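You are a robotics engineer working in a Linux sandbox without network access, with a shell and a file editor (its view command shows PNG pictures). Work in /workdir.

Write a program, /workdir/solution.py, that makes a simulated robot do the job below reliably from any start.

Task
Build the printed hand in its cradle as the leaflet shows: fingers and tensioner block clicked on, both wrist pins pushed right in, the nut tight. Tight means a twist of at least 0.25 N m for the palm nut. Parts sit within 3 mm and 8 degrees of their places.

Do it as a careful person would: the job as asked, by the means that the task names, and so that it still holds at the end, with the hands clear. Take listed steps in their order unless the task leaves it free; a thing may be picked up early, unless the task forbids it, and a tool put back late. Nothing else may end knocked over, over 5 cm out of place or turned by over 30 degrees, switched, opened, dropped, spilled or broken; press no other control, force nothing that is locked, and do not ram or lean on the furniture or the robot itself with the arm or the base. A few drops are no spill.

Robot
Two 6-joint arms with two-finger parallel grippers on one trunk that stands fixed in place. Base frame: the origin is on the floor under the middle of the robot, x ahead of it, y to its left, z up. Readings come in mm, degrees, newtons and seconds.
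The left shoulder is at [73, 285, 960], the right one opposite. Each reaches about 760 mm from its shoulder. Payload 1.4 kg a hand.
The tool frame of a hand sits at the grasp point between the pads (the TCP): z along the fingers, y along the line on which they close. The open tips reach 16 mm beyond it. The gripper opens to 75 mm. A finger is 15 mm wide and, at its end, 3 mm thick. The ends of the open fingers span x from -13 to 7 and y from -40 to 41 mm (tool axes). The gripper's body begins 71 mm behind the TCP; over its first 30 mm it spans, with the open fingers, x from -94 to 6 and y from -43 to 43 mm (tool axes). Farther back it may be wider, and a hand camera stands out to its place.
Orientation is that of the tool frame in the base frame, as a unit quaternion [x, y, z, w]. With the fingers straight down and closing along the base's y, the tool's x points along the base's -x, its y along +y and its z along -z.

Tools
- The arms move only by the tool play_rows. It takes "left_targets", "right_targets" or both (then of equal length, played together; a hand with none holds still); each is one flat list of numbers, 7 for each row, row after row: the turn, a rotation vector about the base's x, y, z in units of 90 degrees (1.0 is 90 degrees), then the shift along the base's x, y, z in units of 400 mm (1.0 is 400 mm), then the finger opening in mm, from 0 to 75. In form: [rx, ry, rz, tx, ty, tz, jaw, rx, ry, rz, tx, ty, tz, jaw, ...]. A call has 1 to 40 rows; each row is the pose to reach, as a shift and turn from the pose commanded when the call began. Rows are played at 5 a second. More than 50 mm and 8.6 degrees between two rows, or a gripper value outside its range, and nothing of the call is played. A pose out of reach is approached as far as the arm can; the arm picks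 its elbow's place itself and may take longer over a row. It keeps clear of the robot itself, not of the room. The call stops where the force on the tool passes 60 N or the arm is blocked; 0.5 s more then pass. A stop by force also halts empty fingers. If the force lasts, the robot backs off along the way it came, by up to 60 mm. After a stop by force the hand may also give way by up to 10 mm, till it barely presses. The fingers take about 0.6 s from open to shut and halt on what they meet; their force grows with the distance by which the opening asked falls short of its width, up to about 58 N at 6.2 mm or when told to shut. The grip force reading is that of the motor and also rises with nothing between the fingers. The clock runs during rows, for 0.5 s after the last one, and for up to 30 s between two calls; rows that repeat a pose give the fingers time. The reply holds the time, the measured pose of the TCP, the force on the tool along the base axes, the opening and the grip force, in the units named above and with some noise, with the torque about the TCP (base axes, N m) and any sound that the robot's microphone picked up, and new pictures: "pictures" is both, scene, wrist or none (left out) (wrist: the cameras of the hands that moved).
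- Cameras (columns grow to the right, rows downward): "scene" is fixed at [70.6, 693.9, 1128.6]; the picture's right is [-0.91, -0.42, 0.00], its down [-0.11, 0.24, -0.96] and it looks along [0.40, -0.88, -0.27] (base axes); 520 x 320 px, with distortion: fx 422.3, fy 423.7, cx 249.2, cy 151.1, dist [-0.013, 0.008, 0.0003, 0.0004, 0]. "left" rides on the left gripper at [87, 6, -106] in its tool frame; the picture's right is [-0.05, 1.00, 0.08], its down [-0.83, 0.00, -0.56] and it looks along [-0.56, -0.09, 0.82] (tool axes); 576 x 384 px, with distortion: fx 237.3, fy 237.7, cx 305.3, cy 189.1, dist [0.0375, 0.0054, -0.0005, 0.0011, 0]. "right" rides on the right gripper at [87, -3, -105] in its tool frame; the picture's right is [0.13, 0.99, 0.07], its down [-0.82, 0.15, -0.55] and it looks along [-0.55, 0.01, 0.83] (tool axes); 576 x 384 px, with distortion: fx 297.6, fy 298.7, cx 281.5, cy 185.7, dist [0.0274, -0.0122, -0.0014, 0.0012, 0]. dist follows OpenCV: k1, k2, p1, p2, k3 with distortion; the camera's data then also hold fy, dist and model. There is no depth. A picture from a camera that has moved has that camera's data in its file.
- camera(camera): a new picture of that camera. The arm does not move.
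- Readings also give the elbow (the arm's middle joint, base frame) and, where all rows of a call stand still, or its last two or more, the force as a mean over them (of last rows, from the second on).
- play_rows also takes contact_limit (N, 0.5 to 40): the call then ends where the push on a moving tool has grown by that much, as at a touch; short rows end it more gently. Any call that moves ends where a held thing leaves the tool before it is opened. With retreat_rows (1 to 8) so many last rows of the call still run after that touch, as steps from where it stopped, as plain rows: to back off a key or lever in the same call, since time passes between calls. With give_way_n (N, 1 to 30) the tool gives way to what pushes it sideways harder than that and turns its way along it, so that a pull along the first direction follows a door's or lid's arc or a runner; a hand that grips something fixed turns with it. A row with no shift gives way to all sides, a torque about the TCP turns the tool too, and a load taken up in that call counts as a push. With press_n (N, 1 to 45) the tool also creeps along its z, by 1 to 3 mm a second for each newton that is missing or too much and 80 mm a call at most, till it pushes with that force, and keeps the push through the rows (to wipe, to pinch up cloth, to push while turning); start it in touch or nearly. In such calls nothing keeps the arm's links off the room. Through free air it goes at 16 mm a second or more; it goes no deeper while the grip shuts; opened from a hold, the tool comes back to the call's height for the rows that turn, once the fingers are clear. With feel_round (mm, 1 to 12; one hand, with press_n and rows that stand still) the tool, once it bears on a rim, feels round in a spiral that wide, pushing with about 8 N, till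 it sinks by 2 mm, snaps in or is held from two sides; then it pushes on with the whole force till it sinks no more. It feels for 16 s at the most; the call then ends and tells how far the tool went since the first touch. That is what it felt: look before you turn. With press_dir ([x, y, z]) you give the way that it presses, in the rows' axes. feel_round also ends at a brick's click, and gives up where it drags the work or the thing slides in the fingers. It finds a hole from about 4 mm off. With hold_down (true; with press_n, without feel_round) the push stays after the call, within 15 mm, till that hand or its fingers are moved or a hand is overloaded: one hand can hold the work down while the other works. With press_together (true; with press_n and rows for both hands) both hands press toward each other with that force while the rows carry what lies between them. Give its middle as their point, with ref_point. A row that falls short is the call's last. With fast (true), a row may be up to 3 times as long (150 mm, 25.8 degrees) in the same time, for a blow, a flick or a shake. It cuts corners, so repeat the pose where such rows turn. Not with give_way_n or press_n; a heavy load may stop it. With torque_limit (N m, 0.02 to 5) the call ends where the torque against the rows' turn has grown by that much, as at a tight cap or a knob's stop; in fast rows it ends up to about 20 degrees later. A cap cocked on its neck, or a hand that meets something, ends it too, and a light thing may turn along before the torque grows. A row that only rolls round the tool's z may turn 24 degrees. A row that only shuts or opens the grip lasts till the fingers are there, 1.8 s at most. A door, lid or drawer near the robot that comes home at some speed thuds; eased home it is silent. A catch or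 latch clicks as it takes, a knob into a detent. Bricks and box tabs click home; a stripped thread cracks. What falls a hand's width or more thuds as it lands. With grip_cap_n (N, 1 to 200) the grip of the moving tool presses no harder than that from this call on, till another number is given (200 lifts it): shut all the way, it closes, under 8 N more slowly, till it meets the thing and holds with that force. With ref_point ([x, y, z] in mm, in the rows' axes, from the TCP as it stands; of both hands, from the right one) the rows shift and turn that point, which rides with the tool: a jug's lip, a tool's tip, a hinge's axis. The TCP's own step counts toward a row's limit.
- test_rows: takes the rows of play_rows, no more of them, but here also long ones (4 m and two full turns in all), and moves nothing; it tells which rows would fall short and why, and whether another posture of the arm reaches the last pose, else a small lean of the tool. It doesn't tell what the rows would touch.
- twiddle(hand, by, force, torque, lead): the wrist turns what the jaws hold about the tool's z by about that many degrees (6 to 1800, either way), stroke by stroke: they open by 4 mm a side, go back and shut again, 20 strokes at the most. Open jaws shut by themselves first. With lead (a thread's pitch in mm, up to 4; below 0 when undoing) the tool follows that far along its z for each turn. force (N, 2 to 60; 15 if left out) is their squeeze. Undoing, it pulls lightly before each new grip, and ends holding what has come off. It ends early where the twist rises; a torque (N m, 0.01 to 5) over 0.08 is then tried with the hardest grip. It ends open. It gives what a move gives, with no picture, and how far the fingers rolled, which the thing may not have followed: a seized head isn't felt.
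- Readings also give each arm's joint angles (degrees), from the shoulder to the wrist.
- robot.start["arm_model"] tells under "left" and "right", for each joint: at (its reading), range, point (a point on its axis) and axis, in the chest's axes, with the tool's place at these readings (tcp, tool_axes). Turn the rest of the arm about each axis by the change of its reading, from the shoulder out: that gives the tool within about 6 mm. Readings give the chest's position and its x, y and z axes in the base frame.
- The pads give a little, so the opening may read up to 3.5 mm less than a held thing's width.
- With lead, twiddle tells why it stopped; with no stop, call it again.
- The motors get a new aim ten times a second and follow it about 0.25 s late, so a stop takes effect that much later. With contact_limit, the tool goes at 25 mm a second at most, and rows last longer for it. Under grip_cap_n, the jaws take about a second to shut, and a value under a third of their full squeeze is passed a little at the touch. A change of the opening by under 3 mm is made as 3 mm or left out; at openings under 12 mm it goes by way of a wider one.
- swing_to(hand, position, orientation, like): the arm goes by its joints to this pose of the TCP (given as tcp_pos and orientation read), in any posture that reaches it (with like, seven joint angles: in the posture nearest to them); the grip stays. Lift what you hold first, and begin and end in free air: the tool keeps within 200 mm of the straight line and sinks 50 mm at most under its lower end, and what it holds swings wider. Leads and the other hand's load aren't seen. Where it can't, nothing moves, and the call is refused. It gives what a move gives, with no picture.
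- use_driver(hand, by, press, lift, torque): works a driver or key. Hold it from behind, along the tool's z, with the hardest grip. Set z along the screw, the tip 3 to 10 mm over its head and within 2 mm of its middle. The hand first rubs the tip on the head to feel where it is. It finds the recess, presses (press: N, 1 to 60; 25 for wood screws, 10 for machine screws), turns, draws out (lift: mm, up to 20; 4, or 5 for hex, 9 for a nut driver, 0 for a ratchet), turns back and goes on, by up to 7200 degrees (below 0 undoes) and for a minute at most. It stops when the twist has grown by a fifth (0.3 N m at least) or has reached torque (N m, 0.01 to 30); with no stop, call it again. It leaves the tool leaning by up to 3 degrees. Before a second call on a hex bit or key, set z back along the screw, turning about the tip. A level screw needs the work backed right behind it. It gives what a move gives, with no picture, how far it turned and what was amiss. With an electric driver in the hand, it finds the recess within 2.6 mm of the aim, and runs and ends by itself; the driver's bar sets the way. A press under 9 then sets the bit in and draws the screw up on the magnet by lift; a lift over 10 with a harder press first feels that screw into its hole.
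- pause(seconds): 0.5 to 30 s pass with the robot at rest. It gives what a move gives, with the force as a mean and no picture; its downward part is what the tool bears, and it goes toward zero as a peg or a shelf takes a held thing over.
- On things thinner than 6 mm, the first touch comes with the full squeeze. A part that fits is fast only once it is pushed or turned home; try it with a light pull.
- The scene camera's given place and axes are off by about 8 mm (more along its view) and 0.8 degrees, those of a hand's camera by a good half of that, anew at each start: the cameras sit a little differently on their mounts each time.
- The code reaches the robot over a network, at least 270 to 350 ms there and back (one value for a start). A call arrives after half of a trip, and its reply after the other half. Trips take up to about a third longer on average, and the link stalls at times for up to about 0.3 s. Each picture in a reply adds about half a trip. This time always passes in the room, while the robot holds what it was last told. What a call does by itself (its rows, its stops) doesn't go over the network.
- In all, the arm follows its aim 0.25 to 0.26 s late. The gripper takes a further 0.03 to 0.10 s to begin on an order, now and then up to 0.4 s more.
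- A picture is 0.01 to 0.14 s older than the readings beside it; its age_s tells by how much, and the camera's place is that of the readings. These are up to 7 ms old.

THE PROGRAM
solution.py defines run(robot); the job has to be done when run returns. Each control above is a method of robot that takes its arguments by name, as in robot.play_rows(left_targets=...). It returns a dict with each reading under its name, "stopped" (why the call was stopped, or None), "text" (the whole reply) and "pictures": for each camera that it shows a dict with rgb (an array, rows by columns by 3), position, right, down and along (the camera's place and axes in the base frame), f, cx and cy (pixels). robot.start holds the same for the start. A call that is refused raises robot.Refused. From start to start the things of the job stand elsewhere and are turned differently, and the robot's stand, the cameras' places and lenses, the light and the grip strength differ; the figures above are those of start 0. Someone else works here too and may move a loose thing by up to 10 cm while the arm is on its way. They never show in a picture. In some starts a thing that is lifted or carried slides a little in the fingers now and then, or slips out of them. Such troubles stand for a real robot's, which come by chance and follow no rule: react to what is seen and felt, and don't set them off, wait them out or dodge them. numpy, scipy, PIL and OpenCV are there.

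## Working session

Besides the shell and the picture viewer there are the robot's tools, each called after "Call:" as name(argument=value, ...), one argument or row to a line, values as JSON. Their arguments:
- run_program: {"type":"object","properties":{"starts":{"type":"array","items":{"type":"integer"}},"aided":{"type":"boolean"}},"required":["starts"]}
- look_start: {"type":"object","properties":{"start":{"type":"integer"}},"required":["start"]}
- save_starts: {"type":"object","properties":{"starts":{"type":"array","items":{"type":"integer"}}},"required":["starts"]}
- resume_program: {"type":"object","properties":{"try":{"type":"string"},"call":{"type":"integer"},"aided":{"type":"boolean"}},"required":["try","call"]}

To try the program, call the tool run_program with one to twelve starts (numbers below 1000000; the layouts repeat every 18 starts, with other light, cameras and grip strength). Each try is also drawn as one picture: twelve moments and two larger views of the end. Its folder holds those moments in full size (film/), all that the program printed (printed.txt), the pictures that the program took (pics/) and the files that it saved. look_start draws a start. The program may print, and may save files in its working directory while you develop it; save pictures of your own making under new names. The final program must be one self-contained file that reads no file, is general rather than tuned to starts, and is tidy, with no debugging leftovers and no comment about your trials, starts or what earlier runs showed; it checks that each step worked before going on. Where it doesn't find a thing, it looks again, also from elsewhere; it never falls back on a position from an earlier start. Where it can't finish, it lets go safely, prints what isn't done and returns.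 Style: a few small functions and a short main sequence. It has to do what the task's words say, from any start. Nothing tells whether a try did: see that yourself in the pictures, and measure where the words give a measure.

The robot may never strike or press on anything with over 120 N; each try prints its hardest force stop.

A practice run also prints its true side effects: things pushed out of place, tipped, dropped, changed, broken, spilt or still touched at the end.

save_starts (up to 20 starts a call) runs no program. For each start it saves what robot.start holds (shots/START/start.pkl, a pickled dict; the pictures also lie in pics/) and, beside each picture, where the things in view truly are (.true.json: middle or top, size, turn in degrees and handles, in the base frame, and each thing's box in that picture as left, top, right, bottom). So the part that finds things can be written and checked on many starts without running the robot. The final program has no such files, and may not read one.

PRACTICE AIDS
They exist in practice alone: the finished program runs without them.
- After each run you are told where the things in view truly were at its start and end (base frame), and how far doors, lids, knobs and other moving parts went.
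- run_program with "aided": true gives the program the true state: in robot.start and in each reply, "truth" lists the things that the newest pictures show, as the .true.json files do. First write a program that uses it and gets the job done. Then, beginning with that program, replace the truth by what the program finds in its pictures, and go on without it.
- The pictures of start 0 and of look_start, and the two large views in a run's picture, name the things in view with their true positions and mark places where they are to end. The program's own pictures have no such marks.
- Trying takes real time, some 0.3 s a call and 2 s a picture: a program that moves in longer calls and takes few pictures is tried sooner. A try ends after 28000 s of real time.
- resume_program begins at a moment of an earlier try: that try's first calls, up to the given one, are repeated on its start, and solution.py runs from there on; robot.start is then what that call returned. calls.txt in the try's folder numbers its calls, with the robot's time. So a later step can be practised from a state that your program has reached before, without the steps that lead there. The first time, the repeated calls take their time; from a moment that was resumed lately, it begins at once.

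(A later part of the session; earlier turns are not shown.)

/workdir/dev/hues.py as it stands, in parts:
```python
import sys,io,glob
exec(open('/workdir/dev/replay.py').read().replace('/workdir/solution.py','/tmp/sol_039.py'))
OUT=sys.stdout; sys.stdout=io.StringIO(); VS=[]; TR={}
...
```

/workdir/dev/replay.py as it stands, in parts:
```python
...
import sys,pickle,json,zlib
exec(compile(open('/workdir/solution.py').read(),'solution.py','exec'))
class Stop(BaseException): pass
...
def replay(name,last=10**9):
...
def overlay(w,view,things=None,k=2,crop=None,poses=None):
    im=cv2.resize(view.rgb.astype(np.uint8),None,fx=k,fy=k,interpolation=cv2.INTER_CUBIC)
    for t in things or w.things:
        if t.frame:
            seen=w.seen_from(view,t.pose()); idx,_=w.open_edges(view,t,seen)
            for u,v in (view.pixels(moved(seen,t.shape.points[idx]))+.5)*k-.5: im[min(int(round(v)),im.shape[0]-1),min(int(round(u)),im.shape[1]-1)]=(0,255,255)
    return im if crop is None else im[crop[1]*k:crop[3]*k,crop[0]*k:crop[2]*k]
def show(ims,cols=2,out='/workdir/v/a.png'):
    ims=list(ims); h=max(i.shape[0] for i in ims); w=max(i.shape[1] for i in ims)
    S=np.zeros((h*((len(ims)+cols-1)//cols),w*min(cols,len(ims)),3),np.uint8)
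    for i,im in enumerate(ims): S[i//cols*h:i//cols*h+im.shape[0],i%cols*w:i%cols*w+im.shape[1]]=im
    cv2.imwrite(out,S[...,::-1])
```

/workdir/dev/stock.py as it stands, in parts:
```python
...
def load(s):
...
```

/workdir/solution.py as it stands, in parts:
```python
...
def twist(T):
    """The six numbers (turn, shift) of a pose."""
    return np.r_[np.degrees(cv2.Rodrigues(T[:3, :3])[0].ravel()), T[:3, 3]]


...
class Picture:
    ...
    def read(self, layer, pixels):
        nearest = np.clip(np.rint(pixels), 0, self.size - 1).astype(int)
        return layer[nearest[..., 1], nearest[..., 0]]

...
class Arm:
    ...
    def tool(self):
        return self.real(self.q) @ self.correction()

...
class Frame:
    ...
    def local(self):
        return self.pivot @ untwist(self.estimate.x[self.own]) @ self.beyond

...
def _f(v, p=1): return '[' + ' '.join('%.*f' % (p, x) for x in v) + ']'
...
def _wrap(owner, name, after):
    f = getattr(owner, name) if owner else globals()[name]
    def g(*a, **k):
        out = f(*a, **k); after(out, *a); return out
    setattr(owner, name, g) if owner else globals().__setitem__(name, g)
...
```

View /workdir/v/a.png

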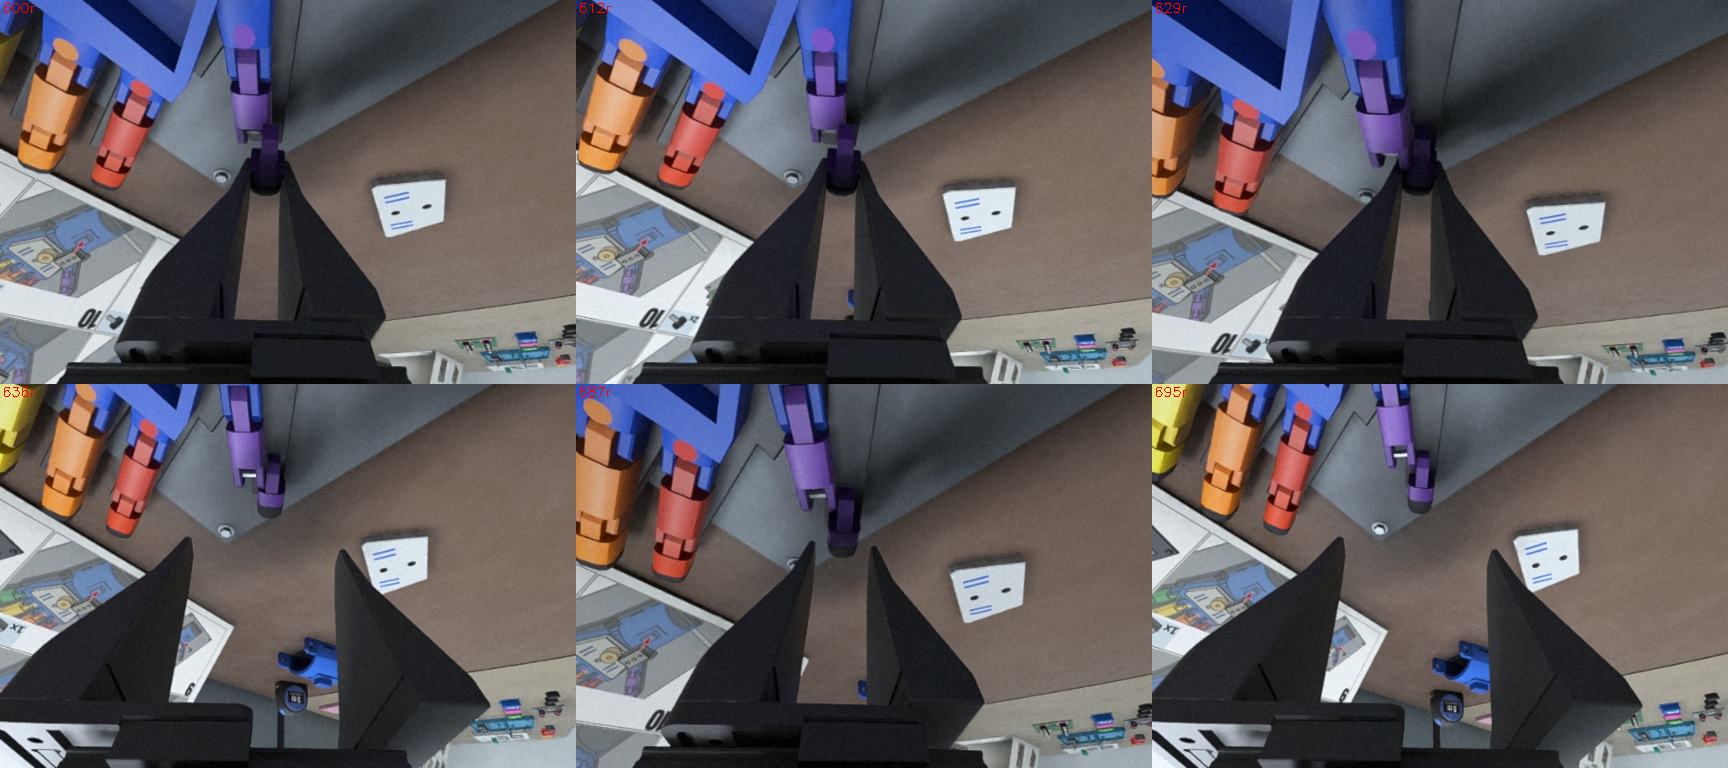

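```bash
cd /workdir; cat > /tmp/r1.py <<'EOF'
import sys,io
exec(open('/workdir/dev/replay.py').read().replace('/workdir/solution.py',sys.argv[1]))
OUT=sys.stdout; sys.stdout=io.StringIO(); ims=[]
name,lo,hi=sys.argv[2],int(sys.argv[3]),int(sys.argv[4])
def tr(out,w,v,t,*a):
    if LOG.n>=lo and out: print('   ',LOG.n,t.name,t.news,file=OUT)
_wrap(World,'track',tr)
def lk(out,b,*a):
    if LOG.n>=lo: print(LOG.n,'corr',_f(twist(out.tool.local())),'stretch %.2f'%out.stretch,_f(b.arm.q,0),'offs',_f(b.world.estimate.x[b.arm.offsets]),file=OUT); ims.append(overlay(b.world,out,k=1))
_wrap(Builder,'look',lk)
b=replay(name,hi); show(ims[-6:],3)
EOF
timeout 570 python3 /tmp/r1.py /tmp/sol_040.py 040_start126 591 637
```

```text
    591 cradle e=0.82 c=0.95 lat 0.5 ray 1.4 rot 0.6
    591 palm e=0.28 c=0.82 lat 5.3 ray -6.1 rot 1.2
    591 cuff e=0.64 c=0.97 lat 1.4 ray 7.7 rot 1.5
    591 orange link e=0.35 c=0.22 lat 4.9 ray -2.2 rot 2.5
    591 red link e=0.35 c=0.35 lat 3.6 ray 3.1 rot 1.0
    591 purple link e=0.23 c=0.51 lat 6.1 ray -0.5 rot 2.4
    591 orange tip e=0.40 c=0.00 lat 2.5 ray -2.7 rot 2.5
    591 red tip e=0.35 c=0.00 lat 3.8 ray -2.8 rot 2.9
591 corr [-0.1 -0.0 -0.1 0.5 0.2 -0.4] stretch 0.00 [35 31 98 36 6 16] offs [-0.9 -0.3 0.5 3.3 -2.9 3.5]
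    591 purple tip e=0.75 c=0.65 lat 1.1 ray 0.3 rot 1.0
    596 cradle e=0.82 c=0.93 lat 1.2 ray 0.7 rot 0.3
    596 palm e=0.30 c=0.89 lat 8.1 ray -2.6 rot 1.0
    596 cuff e=0.78 c=0.98 lat 2.3 ray 3.8 rot 0.9
    596 orange link e=0.25 c=0.31 lat 4.2 ray -2.4 rot 3.1
    596 red link e=0.31 c=0.53 lat 3.7 ray -2.1 rot 0.9
    596 purple link e=0.20 c=0.50 lat 6.2 ray -3.2 rot 2.3
    596 yellow tip e=0.29 c=0.00 lat 4.8 ray -2.5 rot 0.7
    596 orange tip e=0.30 c=0.00 lat 3.4 ray -1.9 rot 1.1
    596 red tip e=0.36 c=0.00 lat 4.4 ray -3.0 rot 3.1
    596 cover e=0.81 c=0.80 lat 0.5 ray 0.8 rot 0.2
596 corr [0.0 -0.1 -0.1 1.2 0.7 -0.0] stretch 0.00 [35 27 95 43 6 15] offs [-0.9 -0.3 0.5 3.3 -2.9 3.5]
    596 purple tip e=0.69 c=0.57 lat 0.1 ray 0.6 rot 1.6
    596 purple tip e=0.69 c=0.57 lat 0.1 ray 0.6 rot 1.6
    598 cradle e=0.50 c=0.86 lat 2.3 ray 3.4 rot 1.1
    598 palm e=0.16 c=0.63 lat 5.3 ray 0.1 rot 2.4
    598 orange link e=0.35 c=0.44 lat 3.6 ray -0.7 rot 1.9
    598 red link e=0.26 c=0.42 lat 4.5 ray -2.6 rot 1.1
    598 purple link e=0.28 c=0.27 lat 3.0 ray -0.9 rot 3.2
    598 yellow tip e=0.33 c=0.00 lat 3.6 ray -2.8 rot 2.5
    598 orange tip e=0.23 c=0.01 lat 3.5 ray -3.1 rot 4.6
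    598 red tip e=0.51 c=0.00 lat 3.9 ray -1.1 rot 3.0
    598 cover e=0.83 c=0.85 lat 0.1 ray -2.8 rot 0.5
598 corr [-0.1 0.0 0.1 1.6 -0.9 -1.7] stretch 0.00 [19 43 60 62 -5 -36] offs [-0.9 -0.3 0.5 3.3 -2.9 3.5]
    598 purple tip e=0.60 c=0.81 lat 0.1 ray 0.2 rot 0.7
    598 purple tip e=0.60 c=0.81 lat 0.1 ray 0.2 rot 0.7
    600 cradle e=0.43 c=0.90 lat 5.0 ray 4.6 rot 0.4
    600 palm e=0.11 c=0.67 lat 2.2 ray -7.6 rot 0.5
    600 orange link e=0.24 c=0.41 lat 3.9 ray -2.3 rot 0.3
    600 red link e=0.19 c=0.43 lat 3.6 ray -1.7 rot 2.3
    600 purple link e=0.24 c=0.26 lat 4.8 ray -0.1 rot 0.7
    600 orange tip e=0.28 c=0.00 lat 1.7 ray -0.4 rot 3.1
    600 red tip e=0.47 c=0.00 lat 4.0 ray -4.4 rot 4.0
    600 cover e=0.83 c=0.83 lat 0.9 ray -2.8 rot 0.4
600 corr [0.1 0.1 0.3 1.3 -0.3 -0.8] stretch 0.00 [19 46 65 53 -5 -37] offs [-0.9 -0.3 0.5 3.3 -2.9 3.5]
    600 purple tip e=0.57 c=0.76 lat 0.0 ray -0.3 rot 0.7
    600 purple tip e=0.57 c=0.76 lat 0.0 ray -0.3 rot 0.7
    612 cradle e=0.41 c=0.90 lat 2.2 ray 4.2 rot 0.7
    612 palm e=0.12 c=0.72 lat 3.1 ray -4.2 rot 0.7
    612 orange link e=0.29 c=0.32 lat 3.1 ray -2.1 rot 2.6
    612 red link e=0.21 c=0.40 lat 3.8 ray -4.5 rot 1.2
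    612 purple link e=0.30 c=0.31 lat 4.6 ray -3.7 rot 1.2
    612 orange tip e=0.30 c=0.00 lat 3.6 ray -1.9 rot 2.7
    612 red tip e=0.39 c=0.00 lat 4.0 ray 0.3 rot 2.2
    612 cover e=0.83 c=0.81 lat 1.0 ray -2.0 rot 0.6
612 corr [-0.1 -0.2 0.0 -0.1 -0.7 -1.5] stretch 0.00 [19 46 67 52 -6 -39] offs [-0.9 -0.3 0.6 3.3 -2.9 3.5]
    612 purple tip e=0.59 c=0.79 lat 0.1 ray -1.0 rot 0.8
    612 purple tip e=0.59 c=0.79 lat 0.1 ray -1.0 rot 0.8
    614 cradle e=0.56 c=0.90 lat 0.7 ray 1.3 rot 0.5
    614 palm e=0.12 c=0.76 lat 1.8 ray 8.1 rot 0.9
    614 orange link e=0.26 c=0.40 lat 3.8 ray -0.2 rot 1.3
    614 red link e=0.30 c=0.54 lat 5.3 ray 2.5 rot 3.5
    614 purple link e=0.28 c=0.29 lat 2.6 ray -1.3 rot 2.0
    614 orange tip e=0.36 c=0.00 lat 3.9 ray -3.9 rot 4.7
    614 red tip e=0.48 c=0.00 lat 1.1 ray -2.3 rot 4.5
    614 cover e=0.83 c=0.82 lat 0.5 ray -2.3 rot 0.5
614 corr [-0.1 0.0 0.0 0.4 0.1 -0.4] stretch 0.00 [19 46 67 52 -6 -39] offs [-0.9 -0.3 0.6 3.3 -2.9 3.5]
    614 purple tip e=0.60 c=0.77 lat 0.0 ray -0.6 rot 0.2
    614 purple tip e=0.60 c=0.77 lat 0.0 ray -0.6 rot 0.2
    620 cradle e=0.49 c=1.00 lat 1.5 ray -0.8 rot 0.5
    620 palm e=0.10 c=0.65 lat 3.9 ray 3.5 rot 0.1
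    620 orange link e=0.19 c=0.47 lat 4.3 ray -2.4 rot 0.9
    620 red link e=0.20 c=0.36 lat 3.1 ray 1.5 rot 2.8
    620 purple link e=0.17 c=0.13 lat 2.4 ray 0.6 rot 1.1
    620 orange tip e=0.32 c=0.00 lat 4.7 ray -2.8 rot 2.5
    620 red tip e=0.36 c=0.00 lat 3.2 ray -0.3 rot 3.7
    620 cover e=0.84 c=0.84 lat 1.1 ray -2.1 rot 0.5
620 corr [-0.1 0.1 0.1 1.1 -0.4 0.6] stretch 0.00 [19 46 66 53 -5 -38] offs [-0.9 -0.3 0.6 3.3 -2.9 3.5]
    620 purple tip e=0.60 c=0.76 lat 0.1 ray -0.3 rot 1.1
    620 purple tip e=0.60 c=0.76 lat 0.1 ray -0.3 rot 1.1
    629 cradle e=0.41 c=1.00 lat 0.4 ray 1.5 rot 0.1
    629 palm e=0.08 c=0.52 lat 3.7 ray -1.7 rot 0.6
    629 orange link e=0.17 c=0.31 lat 3.7 ray -1.8 rot 1.8
    629 red link e=0.23 c=0.38 lat 1.7 ray 1.8 rot 2.0
    629 purple link e=0.15 c=0.44 lat 3.8 ray -1.1 rot 1.9
    629 red tip e=0.36 c=0.00 lat 2.6 ray -0.1 rot 2.9
    629 cover e=0.83 c=0.83 lat 0.4 ray -1.8 rot 0.4
629 corr [0.0 -0.0 -0.1 -0.2 0.5 -0.6] stretch 0.00 [19 48 68 49 -6 -38] offs [-0.9 -0.3 0.6 3.3 -2.9 3.5]
    629 purple tip e=0.52 c=0.82 lat 0.2 ray 2.1 rot 0.4
    629 purple tip e=0.52 c=0.82 lat 0.2 ray 2.1 rot 0.4
    636 cradle e=0.52 c=1.00 lat 1.3 ray 1.2 rot 0.2
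    636 palm e=0.19 c=0.36 lat 6.6 ray 1.2 rot 1.1
    636 cuff e=0.59 c=0.94 lat 2.1 ray 1.4 rot 0.9
    636 orange link e=0.33 c=0.36 lat 3.4 ray -1.1 rot 1.3
    636 red link e=0.35 c=0.23 lat 4.3 ray -0.1 rot 1.9
    636 purple link e=0.28 c=0.33 lat 2.8 ray 1.9 rot 2.9
    636 orange tip e=0.33 c=0.00 lat 3.8 ray -3.8 rot 0.4
    636 red tip e=0.39 c=0.00 lat 2.0 ray 2.3 rot 1.9
    636 purple tip e=0.69 c=0.73 lat 4.1 ray -1.1 rot 0.7
    636 cover e=0.79 c=0.84 lat 0.5 ray -3.3 rot 0.3
636 corr [0.0 0.1 -0.1 0.2 1.1 0.0] stretch 0.00 [19 43 63 58 -6 -38] offs [-0.9 -0.3 0.6 3.3 -2.9 3.5]
```

View /workdir/v/a.png

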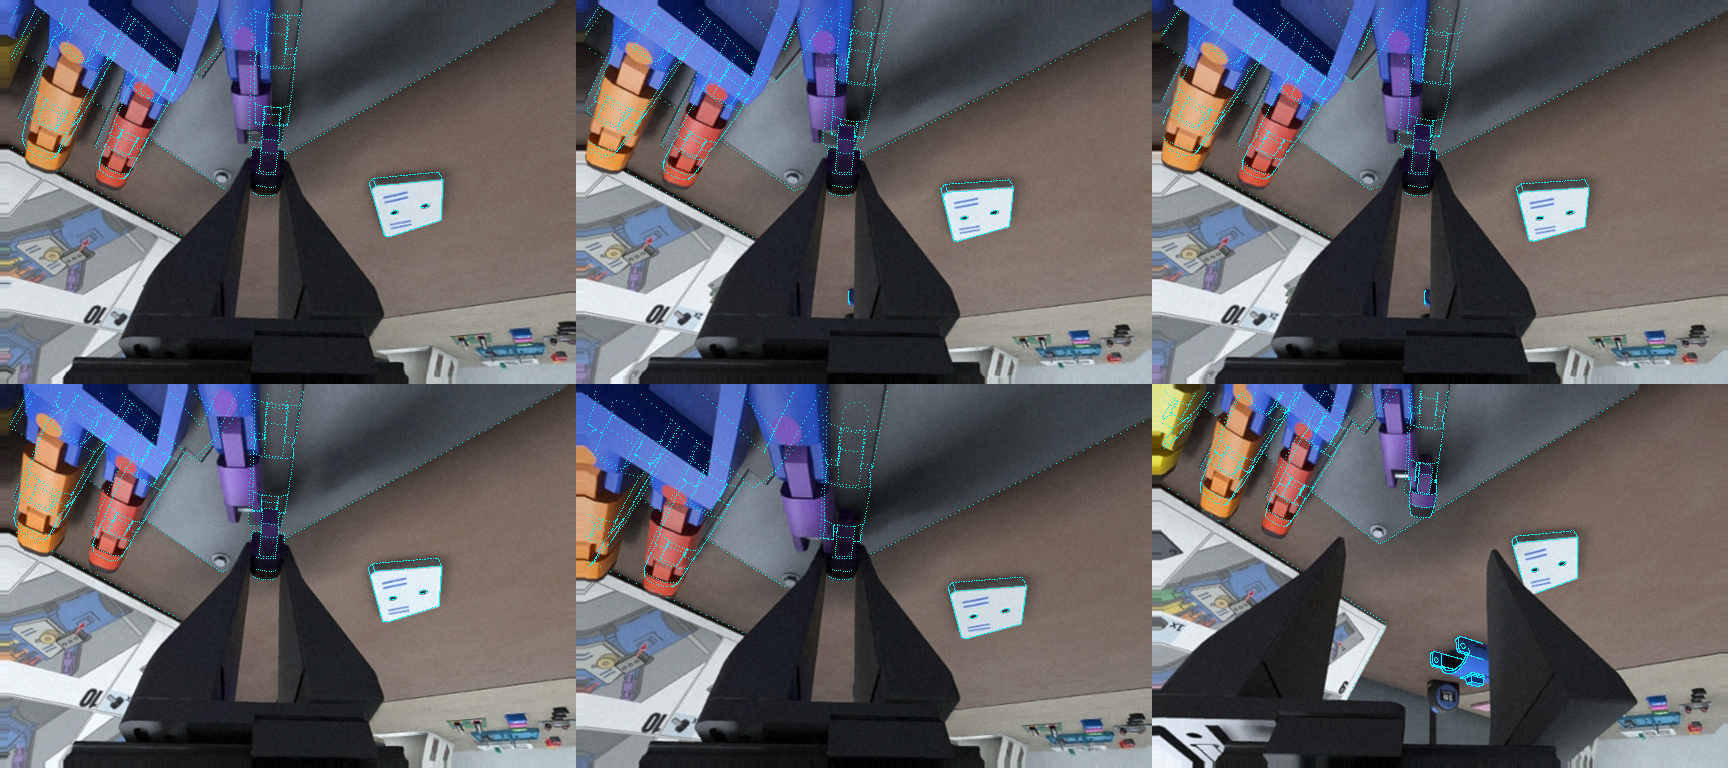

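```bash
cd /workdir; cat > dev/thing.py <<'EOF'
# python3 dev/thing.py RUN word [a b]: true pose of a thing whenever it changes
import sys,pickle,zlib,numpy as np
f=open(f'/workdir/runs/{sys.argv[1]}/log.pkl','rb'); n=-1; last=None; a,b=map(int,sys.argv[3:5]) if len(sys.argv)>3 else (0,9999)
while n<b:
    try: z=pickle.load(f)
    except EOFError: break
    n+=1
    if len(z)>20000 and n>=a:
        for t in pickle.loads(zlib.decompress(z))[2].get('truth') or []:
            v=[*t['centre'],t['yaw'],t.get('tilt') or 0]
            if sys.argv[2] in t['name'] and (last is None or np.abs(np.subtract(v,last)).max()>1.5): print(n,*map(int,v),end=' | '); last=v
print()
EOF
python3 dev/thing.py 040_start126 "printed palm" 0 1400; grep -A30 "^#495" runs/040_start126/log.txt | tail -22 | cut -c1-170 | awk '{$1=$1};1' | head -18; grep -n "def cradle_solids" -A22 src/20_shapes.py
```

```text
0 301 -70 761 -76 0 | 57 301 -71 810 -76 0 | 59 487 -256 836 -84 1 | 61 486 -256 796 -84 0 | 68 487 -256 782 -83 0 | 346 486 -254 782 -82 0 | 372 486 -255 782 -84 0 | 578 503 -252 788 -79 3 | 612 504 -251 789 -79 5 | 620 507 -259 787 -76 3 | 660 509 -263 782 -74 0 | 1064 512 -263 782 -74 0 | 1077 515 -262 782 -74 0 | 1105 519 -262 782 -72 0 | 1118 517 -265 782 -73 0 | 1157 519 -266 782 -72 0 | 1186 525 -265 782 -72 0 | 1199 529 -265 782 -72 0 | 1214 527 -265 782 -72 0 | 1224 530 -264 782 -72 0 | 1238 532 -264 782 -72 0 | 1248 536 -264 782 -72 0 | 1283 539 -263 782 -72 0 | 1294 543 -263 782 -72 0 | 1306 547 -262 782 -72 0 | 1321 550 -262 782 -72 0 | 1333 552 -262 782 -72 0 | 
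#532 hold w=15.6 e=0.73 c=0.55 lat 0.1 ray -0.9 rot 0.4 [0.1 0.1 -0.4 0.5 0.0 0.4] | true [-0.3 1.4 -0.8] -84 1
#534 hold w=15.6 e=0.73 c=0.58 lat 0.0 ray -1.0 rot 0.3 [0.1 0.1 -0.5 0.5 0.1 0.3] | true [-0.8 1.5 -0.8] -84 1
#541 hold w=15.6 e=0.71 c=0.56 lat 0.1 ray -0.7 rot 0.3 [0.2 0.1 -0.4 0.5 0.1 0.3] | true [-0.2 0.8 -0.8] -84 1
#541 LOWER red tip [-0.3 -0.1 0.3 0.7 -0.2 0.5] base [0.2 -0.1 -0.3 0.9 0.4 -0.2]
#542 press 12 [4 1 10] [-0.01 0.11 0.04] [-0.2 0.1 -0.1 2.1 0.3 1.4]
#543 press 22 [-2 -0 16] [0.08 0.05 0.10] [-0.1 0.9 0.1 6.1 1.1 3.9]
#548 RESULT red tip e=0.69 c=0.82 lat 2.6 ray -1.6 rot 1.1 [-0.0 0.1 -0.4 1.3 0.2 0.1] | true [-1.8 0.9 1.2] -84 0
#548 BRIDGE right [46] [11 59 41 74 17 81]
#560 press 15 [5 2 14] [-0.01 0.38 0.03] [0.2 -0.0 -0.2 2.0 -1.3 1.6]
#561 press 25 [-1 -1 20] [0.02 0.49 0.07] [0.3 0.1 -0.1 2.0 -3.5 4.4]
#562 press 35 [1 -0 31] [0.00 0.71 -0.05] [1.8 0.3 -0.8 6.0 -7.6 13.6]
#563 press 45 [2 1 37] [-0.06 0.88 -0.06] [1.7 0.3 -0.6 5.7 -6.4 15.0]
#564 press 45 [0 2 39] [0.33 -0.19 0.02] [1.5 0.3 -0.6 6.5 -6.0 16.9]
#565 play_rows F=[-7.5, -1.4, 40.1] w=45.5 heard: snap
#565 press 45 [-8 -1 40] [0.38 -0.62 0.15] [1.8 0.4 -0.5 7.0 -5.7 17.7] SNAP
#567 BRIDGED red tip 6/13 snap
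#567 FAST red tip True real=1148
#567 t=111 PLAN purple tip at [622 -176 743 -103 0] right cost 21 w 40 lean 24 (-12, 0, 0) relay [357 -103 744 15 0]
95:def cradle_solids():
96-    return ([(box(-145.5, 135.3, -95.2, 132.5, -19.8, -13.9), 'own'), (box(-104.3, -92.3, 52.2, 124.7, -15, -13.8), 'dot'),
97-             (box(-132, -1.7, -46.8, 46.8, -13.9, 0), 'rest'), (box(-132, -128, -46.8, 46.8, 0, 4.9), 'rest'),
98-             (prism(mirrored([(-1.7, 46.8), (66, 55.6)], 1), -13.9, 0), 'rest'),
99-             (prism(arch(34, 15.5, 37), -113.3, -49.8, 0), 'rest')]
100-            + [(moved(knuckle, box(-28, rest, -9.9, 9.9, -13.9, 0)), 'rest') for knuckle, _, _, rest in FINGERS.values()]
101-            + [(prism(circle(0, 22.2 * side, 2.7), 0, 8.5), 'steel') for side in (1, -1)])
102-
103-
104-def jaw_solids(side, opening):
105-    """The two fingers of a gripper, in its tool frame."""
106-    sign = 1 if side == 'left' else -1
107-    tip = [(14.2, -6.4, 0, 2.7), (-12.4, -30.2, 1, 7.45)]
108-    solids = [box(-45, 5.7, sign * (opening / 2 - 35.1), sign * (opening / 2 + 3), -69.1, -64.3)]
109-    for way, root in ((sign, [(-49.5, -61.9, 3, 23), (-69.1, -94, 3, 23)]),
110-                      (-sign, [(-54.5, -65.7, 3, 25.1), (-62.5, -80, 3, 25.1)])):
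111-        rings = [box(back, 5.7, way * (opening / 2 + inner), way * (opening / 2 + outer), z, z)
112-                 for z, back, inner, outer in tip + root]
113-        solids += [np.vstack(pair) for pair in zip(rings, rings[1:])]
114-    return [(corners, 'own') for corners in solids]
115-
116-
```

```bash
cd /workdir; cat > /tmp/tr.py <<'EOF'
import sys,pickle,zlib,numpy as np
f=open(f'/workdir/runs/{sys.argv[1]}/log.pkl','rb'); a,b=map(int,sys.argv[2:4]); words=sys.argv[4:]
for n in range(b+1):
    z=pickle.load(f)
    if n<a: continue
    name,kw,r=pickle.loads(zlib.decompress(z))
    if name=='camera': print(n,[(t['name'][-9:],*map(int,t['centre']),int(t['yaw']),t.get('tilt')) for t in r['truth'] if any(w in t['name'] for w in words)])
    else:
        h=kw.get('hand') or ('left' if 'left_targets' in kw else 'right'); print(n,h[0],r[h+'_tcp_pos'],r[h+'_ft_force'],r[h+'_opening'],r.get('heard',''))
EOF
python3 /tmp/tr.py 040_start126 552 578 "printed" "finger tip"; python3 dev/pics.py 040_start126 556 569 572 578 -c 2 -s 0.9
```

```text
552 [('nted palm', 486, -256, 782, -84, 0), ('inger tip', 587, -206, 774, -84, 0), ('inger tip', 602, -237, 772, -83, 0), ('inger tip', 600, -272, 772, -83, 0), ('inger tip', 584, -307, 772, -83, 0)]
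553 r [565.0, -209.7, 810.3] [0.3, 0.8, 1.1] 46.0 
554 r [562.7, -210.1, 805.8] [6.5, 1.3, -1.4] 46.0 
555 r [568.4, -208.6, 816.4] [-1.2, 0.2, -1.1] 46.0 
556 r [564.6, -209.8, 808.6] [4.7, 0.5, -0.1] 46.0 
557 r [564.3, -209.3, 802.9] [2.4, 0.4, 1.6] 46.0 
558 r [564.5, -209.0, 801.9] [4.5, 1.2, 3.0] 46.0 
559 r [563.9, -208.0, 800.9] [3.7, 1.1, 6.1] 46.0 
560 r [562.1, -206.9, 798.8] [5.3, 1.7, 14.5] 45.8 
561 r [560.2, -208.2, 796.0] [-1.3, -1.0, 20.0] 45.8 
562 r [556.1, -207.8, 785.5] [0.8, -0.3, 30.6] 45.5 
563 r [557.4, -208.1, 784.3] [1.7, 1.2, 36.7] 45.8 
564 r [557.6, -207.7, 782.4] [0.4, 1.5, 39.3] 45.8 
565 r [557.6, -207.4, 781.5] [-7.5, -1.4, 40.1] 45.5 snap
566 r [563.6, -209.9, 802.9] [-3.6, -0.3, -0.2] 46.0 
567 r [562.8, -211.2, 843.1] [-4.1, 0.4, -1.9] 46.0 
568 r [591.6, -192.3, 842.3] [-7.5, -2.8, 0.1] 75.0 
569 [('nted palm', 486, -256, 782, -84, 0), ('inger tip', 587, -206, 772, -85, 0), ('inger tip', 602, -237, 772, -83, 0), ('inger tip', 600, -272, 772, -83, 0), ('inger tip', 584, -307, 772, -83, 0)]
570 r [592.1, -191.3, 841.6] [-1.5, -0.8, 0.3] 49.0 
571 r [611.7, -180.6, 790.4] [-7.2, -1.4, 1.3] 49.0 
572 [('nted palm', 486, -256, 782, -84, 0), ('inger tip', 587, -206, 772, -85, 0), ('inger tip', 602, -237, 772, -83, 0), ('inger tip', 600, -272, 772, -83, 0), ('inger tip', 584, -307, 772, -83, 0)]
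573 r [614.0, -181.8, 787.6] [-9.2, -1.6, 0.7] 49.0 
574 r [615.1, -179.3, 773.4] [-2.1, 0.2, 2.2] 49.0 
575 r [614.8, -180.8, 772.2] [-2.7, -0.4, 2.1] 49.0 
576 r [614.6, -183.1, 771.7] [-1.3, -1.9, 1.6] 40.2 
577 r [615.0, -185.2, 820.5] [-1.0, 0.1, -2.3] 40.2 
578 [('nted palm', 503, -252, 788, -79, 3), ('inger tip', 599, -194, 773, -80, 3), ('inger tip', 617, -224, 773, -78, 3), ('inger tip', 617, -259, 772, -79, 3), ('inger tip', 604, -295, 773, -78, 3)]
4 (692, 1036, 3)
```

View /workdir/v/a.png

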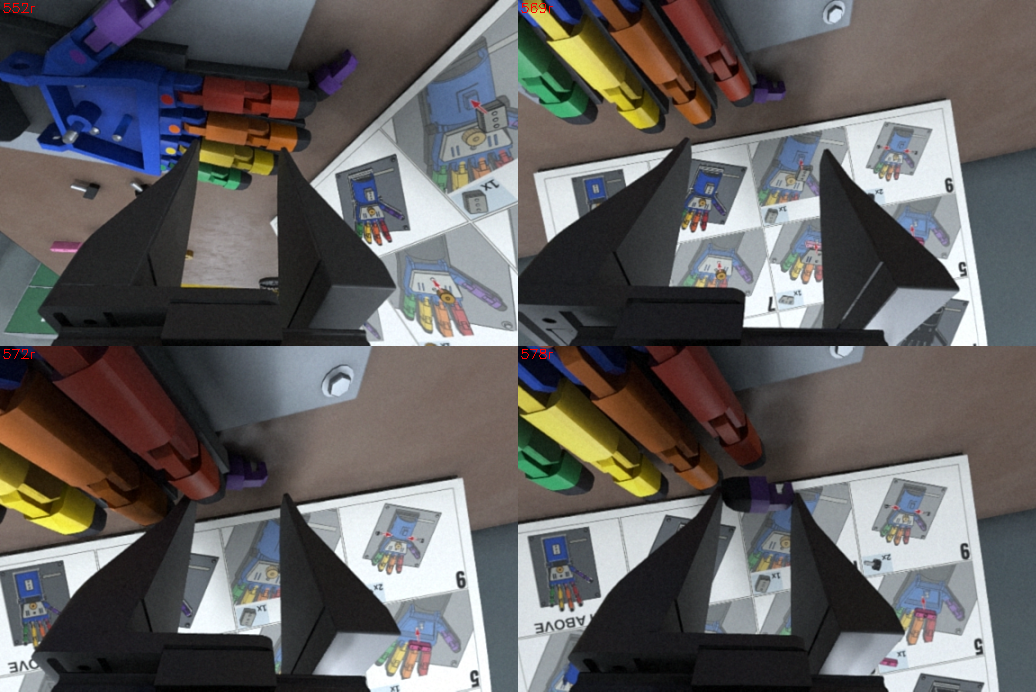

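```bash
cd /workdir; grep -A12 "^#1020" runs/040_start138/log.txt | cut -c1-170 | awk '{$1=$1};1'; python3 /tmp/tr.py 040_start138 1021 1036 "cover"; python3 dev/pics.py 040_start138 1021-1040 -c 3 -s 0.8;  sed -n '/^#549/,/^#912/p' runs/040_start138/log.txt | grep -E "LOWER|RESULT|BRIDGE |press 58" | cut -c1-120 | awk '{$1=$1};1' | sed -n '1,14p;43,52p'
```

```text
#1020 t=206 PLAN cover at [664 142 745 122 1] left cost 48 w 50 lean 36 (0, 0, -20) relay [336 80 745 0 0]
#1026 confirm True e=0.79 c=0.79 lat 0.2 ray 1.5 rot 0.9 | true [2.1 -1.3 -0.6] 32 0
#1029 confirm True e=0.63 c=0.58 lat 0.2 ray 1.6 rot 1.5 | true [1.7 -1.1 -0.5] 32 0
#1031 confirm True e=0.64 c=0.57 lat 0.3 ray -0.1 rot 0.5 | true [1.6 -0.8 -0.5] 32 0
cover: the grip missed
#1046 confirm False e=0.02 c=0.22 lat 8.8 ray 1.0 rot 0.3
#1046 find cover 1v 0.49 [776 97 745 169 1] | true [-13.4 -0.6 -0.3] 82 0
cover: it cannot be reached
#1050 confirm True e=0.75 c=0.82 lat 5.1 ray -1.8 rot 1.5 | true [-13.5 3.0 -0.2] 82 0
#1050 find cover 1v 0.64 [774 93 745 172 1] | true [-11.2 4.4 -0.4] 82 0
cover: it cannot be reached
#1054 confirm True e=0.85 c=0.84 lat 6.4 ray -2.7 rot 1.2 | true [-12.2 5.5 -0.3] 82 0
#1054 find cover 1v 0.65 [774 91 745 171 1] | true [-11.4 5.6 -0.4] 82 0
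1021 r [413.8, -423.3, 924.9] [6.0, -2.1, 0.0] 74.9 
1022 r [166.6, -589.1, 947.7] [1.0, -1.0, -0.9] 74.9 
1023 l [163.6, 590.3, 946.3] [0.6, -0.4, 0.0] 58.2 
1024 l [428.9, 400.3, 910.2] [0.8, -0.1, 1.2] 74.9 
1025 l [615.0, 121.5, 845.0] [-7.4, 2.8, 0.3] 74.9 
1026 [('alm cover', 659, 153, 748, 32, 0)]
1027 l [615.0, 121.9, 845.1] [-2.5, 0.1, 1.0] 65.0 
1028 l [653.8, 142.9, 792.9] [0.6, 0.3, 0.6] 65.0 
1029 [('alm cover', 659, 153, 748, 32, 0)]
1030 l [658.7, 140.3, 793.6] [-9.0, 2.8, 1.2] 65.0 
1031 [('alm cover', 659, 153, 748, 32, 0)]
1032 l [659.4, 139.2, 780.0] [-3.7, 1.2, 3.6] 65.0 
1033 l [659.9, 141.3, 779.1] [-8.4, 2.7, 3.3] 65.0 
1034 l [659.5, 141.0, 779.1] [6.4, -2.8, 4.4] 65.0 
1035 l [659.4, 140.3, 778.7] [-5.5, 1.1, 5.5] 65.0 
1036 l [659.5, 140.1, 778.7] [-1.7, -0.9, 5.5] 65.0 
3 (307, 1383, 3)
#578 LOWER red tip [-0.0 -0.0 0.1 2.3 0.0 0.4] base [-0.4 0.2 1.0 0.8 -0.5 -0.2]
#585 RESULT red tip e=0.66 c=0.81 lat 2.9 ray -1.9 rot 1.4 [-0.1 0.1 1.2 2.0 -0.1 0.2] | true [0.1 -1.3 1.0] -83 0
#585 BRIDGE left [71] [-31 58 53 28 30 34]
#606 press 58 [-1 2 26] [-0.19 0.76 -0.28] [1.1 1.0 -1.8 13.8 -3.7 6.3]
#607 press 58 [-7 3 27] [0.03 -0.06 -0.05] [0.2 1.5 -1.3 15.9 -1.7 6.9]
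#608 press 58 [-8 4 27] [0.08 -0.38 -0.06] [-0.3 2.1 -0.5 19.4 -1.5 9.4]
#609 press 58 [-8 2 27] [0.21 -0.63 0.22] [-1.2 2.8 0.2 19.9 0.2 10.3]
#610 press 58 [-10 2 28] [0.25 -0.71 0.19] [-2.1 3.3 1.0 20.1 1.5 11.0]
#612 BRIDGE left [44] [-31 61 47 31 31 35]
#629 press 58 [-2 2 28] [-0.21 0.66 -0.26] [0.5 1.4 -1.0 15.5 -3.3 9.0]
#630 press 58 [-6 3 28] [-0.07 0.32 -0.18] [-0.3 1.8 -0.5 16.9 -2.6 9.5]
#631 press 58 [-9 3 30] [0.01 0.05 -0.06] [-1.0 2.5 0.1 17.1 -1.5 10.4]
#632 press 58 [-10 3 29] [0.16 -0.08 -0.01] [-1.8 3.0 0.9 17.1 0.3 11.3]
#633 press 58 [-11 4 33] [0.17 -0.28 0.02] [-2.4 3.3 1.6 16.6 2.1 12.6]
#878 LOWER red tip [-0.1 -0.1 0.2 1.0 -0.2 0.6] base [0.4 0.3 0.7 0.6 -0.4 0.1]
#885 RESULT red tip e=0.67 c=0.74 lat 1.2 ray 3.4 rot 1.0 [-0.1 0.1 -0.1 1.5 -0.3 0.1] | true [0.2 -0.9 1.4] -83 0
#885 BRIDGE left [71] [-33 62 43 39 25 34]
#906 press 58 [-1 3 32] [-0.13 0.88 -0.25] [2.5 0.5 -2.4 14.4 -6.5 12.2]
#907 press 58 [-6 5 32] [-0.06 0.49 -0.11] [1.4 0.8 -1.9 16.5 -3.9 12.1]
#908 press 58 [-9 4 33] [0.14 -0.12 0.12] [0.7 1.2 -0.9 16.9 -1.8 12.9]
#909 press 58 [-12 5 34] [0.27 -0.46 0.14] [-0.1 2.0 -0.0 16.0 0.3 13.8]
#910 press 58 [-8 3 35] [0.28 -0.61 0.22] [-1.1 2.2 0.6 15.8 1.8 14.9] SNAP
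```

View /workdir/v/a.png

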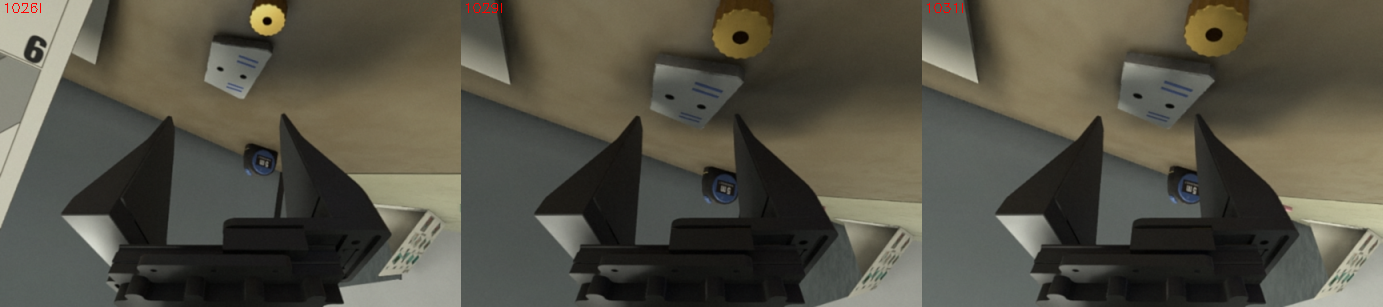

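```bash
cd /workdir; grep -A9 "^#59 " runs/040_start129/log.txt | cut -c1-230 | awk '{$1=$1};1'; python3 /tmp/tr.py 040_start129 64 80 "printed"; grep -A9 "^#756" runs/040_start136/log.txt | cut -c1-230 | awk '{$1=$1};1';  python3 /tmp/tr.py 040_start136 762 776 "cover"; python3 /tmp/tr.py 040_start138 1037 1046 "cover"; grep -h -A6 -E "PLAN.* \(-?[0-9]+, 0, -?[0-9]+\)" runs/0[234]*/log.txt | grep -E "PLAN|missed|came down|not in the hand" | awk '/PLAN/ && /\(/ {printf "\n%s %s", $4,$5; for(i=6;i<=NF;i++) if($i=="cost") printf " c%s w%s l%s %s%s%s",$(i+1),$(i+3),$(i+5),$(i+6),$(i+7),$(i+8); next} !/PLAN/ {printf " !%s", $NF}' | sort | uniq -c | awk '{$1=$1};1' | paste -sd'|' | cut -c1-3000
```

```text
#59 t=54 PLAN palm at [215 -127 734 17 0] right cost 6 w 13 lean -0
#62 confirm True e=0.59 c=0.79 lat 0.2 ray -0.6 rot 1.4 | true [-0.4 -0.1 -1.6] -73 0
#65 confirm True e=-0.00 c=0.10 lat 7.5 ray 11.4 rot 0.3
#68 play_rows F=[-0.1, 0.1, -2.3] w=0.0 stopped in row 5 (right hand): the held thing left the tool; the commanded pose is now the measured one
palm: stopped in row 5 (right hand): the held thing left the tool; the commanded pose is now the measured one
#72 confirm False e=0.09 c=0.21 lat 8.4 ray 6.7 rot 1.7 | true [-1.5 1.4 -91.8] -70 0
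#72 find palm 1v 0.41 [218 -128 734 20 1] | true [-0.1 0.5 -1.1] -70 0
#72 t=56 PLAN palm at [218 -128 734 20 1] right cost 21 w 13 lean -5
#74 confirm True e=0.60 c=0.78 lat 0.3 ray -1.2 rot 0.5 | true [-0.1 0.3 -1.5] -70 0
#77 confirm True e=0.60 c=0.76 lat 0.1 ray -0.4 rot 0.8 | true [-0.2 0.4 -1.3] -70 0
64 r [218.1, -131.8, 774.3] [0.3, -0.6, 0.7] 25.2 
65 []
66 r [218.8, -130.3, 754.9] [0.5, 0.4, 0.9] 25.2 
67 r [218.9, -130.4, 754.9] [0.5, -0.3, 4.2] 12.2 
68 r [219.9, -130.8, 801.6] [-0.1, 0.1, -2.3] 0.0 
69 r [219.9, -130.7, 801.4] [0.8, -0.5, 0.2] 0.0 
70 r [220.8, -131.3, 844.8] [0.0, 0.2, -1.9] 0.0 
71 r [220.9, -131.1, 846.6] [-0.1, -0.7, -1.0] 75.1 
72 [('nted palm', 236, -110, 749, -70, 0)]
73 r [253.3, -109.9, 851.2] [-2.3, -1.9, -0.2] 75.1 
74 [('nted palm', 236, -110, 749, -70, 0)]
75 r [254.8, -109.7, 850.3] [0.0, 1.2, 0.0] 25.2 
76 r [222.0, -131.9, 776.0] [0.4, -0.5, 1.9] 25.2 
77 [('nted palm', 236, -110, 749, -70, 0)]
78 r [220.8, -130.5, 773.3] [-2.2, -1.5, 0.8] 25.2 
79 r [220.4, -131.2, 757.3] [0.0, -0.3, 1.6] 25.2 
80 r [219.4, -131.4, 756.6] [0.4, 0.6, 0.5] 11.8 
#756 t=164 PLAN cover at [475 -35 744 81 1] right cost 5 w 54 lean 12
#758 confirm True e=0.74 c=0.62 lat 0.3 ray 1.7 rot 0.9 | true [-0.6 0.0 -0.5] -9 0
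#761 confirm True e=0.72 c=0.48 lat 0.5 ray 2.1 rot 1.4 | true [-0.8 0.6 -0.4] -9 0
#767 hold w=53.1 e=0.68 c=0.43 lat 0.2 ray -0.2 rot 0.6 [0.1 0.7 -0.1 0.2 -0.0 0.4] | true [-1.4 0.7 -0.5] -9 1
#768 play_rows F=[0.2, 0.1, -1.7] w=0.0 heard: thud | stopped in row 7 (right hand): the held thing left the tool; the commanded pose is now the measured one
cover: stopped in row 7 (right hand): the held thing left the tool; the commanded pose is now the measured one
#772 confirm False e=0.06 c=0.27 lat 7.1 ray 0.1 rot 1.2 | true [-17.0 55.4 -145.7] -15 0
#772 find cover 1v 0.00 NOT FOUND
#778 find cover 3v 0.55 [421 -80 744 75 0] | true [0.2 0.3 -0.5] -15 0
#778 t=173 PLAN cover at [421 -80 744 75 0] right cost 5 w 54 lean 12
762 r [471.8, -11.7, 780.8] [7.0, 4.2, -2.2] 65.9 
763 r [473.3, -10.3, 766.1] [-0.6, 0.4, 1.8] 65.9 
764 r [471.7, -10.9, 764.0] [1.0, 1.7, 3.0] 65.9 
765 r [471.7, -11.4, 763.9] [1.8, 1.7, 3.2] 53.1 
766 r [470.2, -14.7, 809.6] [1.5, 1.1, -2.0] 53.1 
767 [('alm cover', 474, -24, 792, -9, 1)]
768 r [437.9, -111.8, 903.9] [0.2, 0.1, -1.7] 0.0 thud
769 r [437.9, -111.8, 903.6] [-0.2, 0.2, -0.6] 0.0 
770 r [437.2, -112.8, 908.5] [-0.3, 0.2, -1.7] 0.0 
771 r [437.7, -113.2, 908.4] [0.9, 0.9, -0.7] 74.9 
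772 [('alm cover', 425, -65, 748, -15, 0)]
773 r [441.9, -118.0, 900.1] [-1.0, -1.5, 0.9] 74.9 
774 [('alm cover', 425, -65, 748, -15, 0)]
775 r [441.8, -120.0, 900.1] [0.0, 0.6, 3.2] 74.9 
776 [('alm cover', 425, -65, 748, -15, 0)]
1037 l [659.6, 140.1, 778.6] [-6.3, 2.9, 4.7] 65.0 
1038 l [659.5, 140.2, 778.6] [3.2, -1.7, 5.9] 65.0 
1039 l [659.6, 140.2, 778.5] [-7.1, 2.4, 4.6] 65.0 
1040 l [659.8, 140.6, 778.3] [-4.3, 0.3, 5.8] 65.0 
1041 l [659.7, 140.6, 778.2] [0.2, 0.0, 6.4] 65.0 
1042 l [662.7, 136.8, 773.6] [-3.5, 1.3, 0.6] 0.0 
1043 l [664.4, 136.5, 775.8] [-0.4, 0.0, 0.5] 8.0 
1044 l [662.9, 136.3, 825.9] [2.9, -0.7, -1.4] 8.0 
1045 l [663.6, 135.7, 828.9] [-0.5, -0.9, -2.0] 74.6 
1046 [('alm cover', 749, 99, 748, 82, 0)]
1|1 cover at c46 w50 l36 (0,0,-20) !missed|1 cover at c48 w50 l36 (0,0,-20) !missed|2 first wrist c14 w17 l-24 (12,0,0)|1 first wrist c16 w17 l-24 (12,0,0)|1 first wrist c16 w25 l-18 (12,0,0)|1 first wrist c20 w25 l-6 (-12,0,0)|1 first wrist c21 w17 l-12 (12,0,0)|1 first wrist c21 w17 l-6 (12,0,0)|1 first wrist c22 w17 l-6 (12,0,0)|1 green tip c40 w17 l36 (-12,0,20)|1 green tip c43 w14 l30 (-24,0,20) !missed|1 green tip c44 w38 l36 (-12,0,20) !missed|1 green tip c46 w15 l48 (-24,0,-20)|2 orange link c18 w14 l36 (12,0,0)|1 orange link c19 w14 l36 (12,0,0)|1 palm at c36 w15 l18 (-24,0,20)|1 palm at c39 w15 l24 (-24,0,20)|1 palm at c46 w15 l12 (-24,0,20)|2 purple tip c20 w40 l24 (-12,0,0)|1 purple tip c21 w40 l24 (-12,0,0)|1 purple tip c29 w38 l36 (12,0,0)|1 purple tip c31 w38 l36 (12,0,0)|1 purple tip c32 w38 l36 (12,0,0)|1 purple tip c42 w36 l12 (12,0,0)|1 purple tip c47 w14 l6 (-12,0,-20)|1 purple tip c51 w14 l6 (-12,0,-20)|1 purple tip c57 w14 l6 (-12,0,-20)|1 purple tip c62 w16 l-12 (24,0,20)|1 purple tip c64 w16 l-12 (24,0,20)|1 purple tip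 c69 w36 l-36 (-12,0,0)|1 second wrist c15 w17 l-18 (12,0,0)|1 second wrist c15 w17 l-24 (12,0,0)|2 second wrist c16 w17 l-12 (-12,0,0)|1 second wrist c17 w25 l-12 (12,0,0)|1 second wrist c39 w16 l-24 (24,0,-20)|1 second wrist c51 w25 l-36 (0,0,20)|1 tendon bar c110 w12 l36 (24,0,-40)|1 tendon bar c20 w43 l12 (0,0,20)|1 tendon bar c28 w13 l12 (-12,0,20)|1 tendon bar c32 w14 l-18 (-12,0,0)|1 tendon bar c33 w14 l-18 (-12,0,0)|1 tendon bar c34 w14 l-24 (-12,0,0)|1 tendon bar c36 w12 l-12 (-12,0,-20)|2 tendon bar c38 w12 l-6 (-12,0,0)|1 tendon bar c46 w13 l-6 (0,0,-20)|1 tendon bar c95 w12 l36 (24,0,-40)|1 yellow tip c18 w16 l-12 (12,0,0)|2 yellow tip c19 w16 l-12 (12,0,0)|2 yellow tip c20 w16 l-12 (12,0,0)|1 yellow tip c35 w15 l36 (0,0,20)|1 yellow tip c37 w15 l-6 (-24,0,0)|2 yellow tip c43 w17 l36 (12,0,-20)|1 yellow tip c44 w17 l36 (12,0,-20)|3 yellow tip c55 w17 l42 (-24,0,-20)|1 yellow tip c65 w17 l42 (12,0,40)
```

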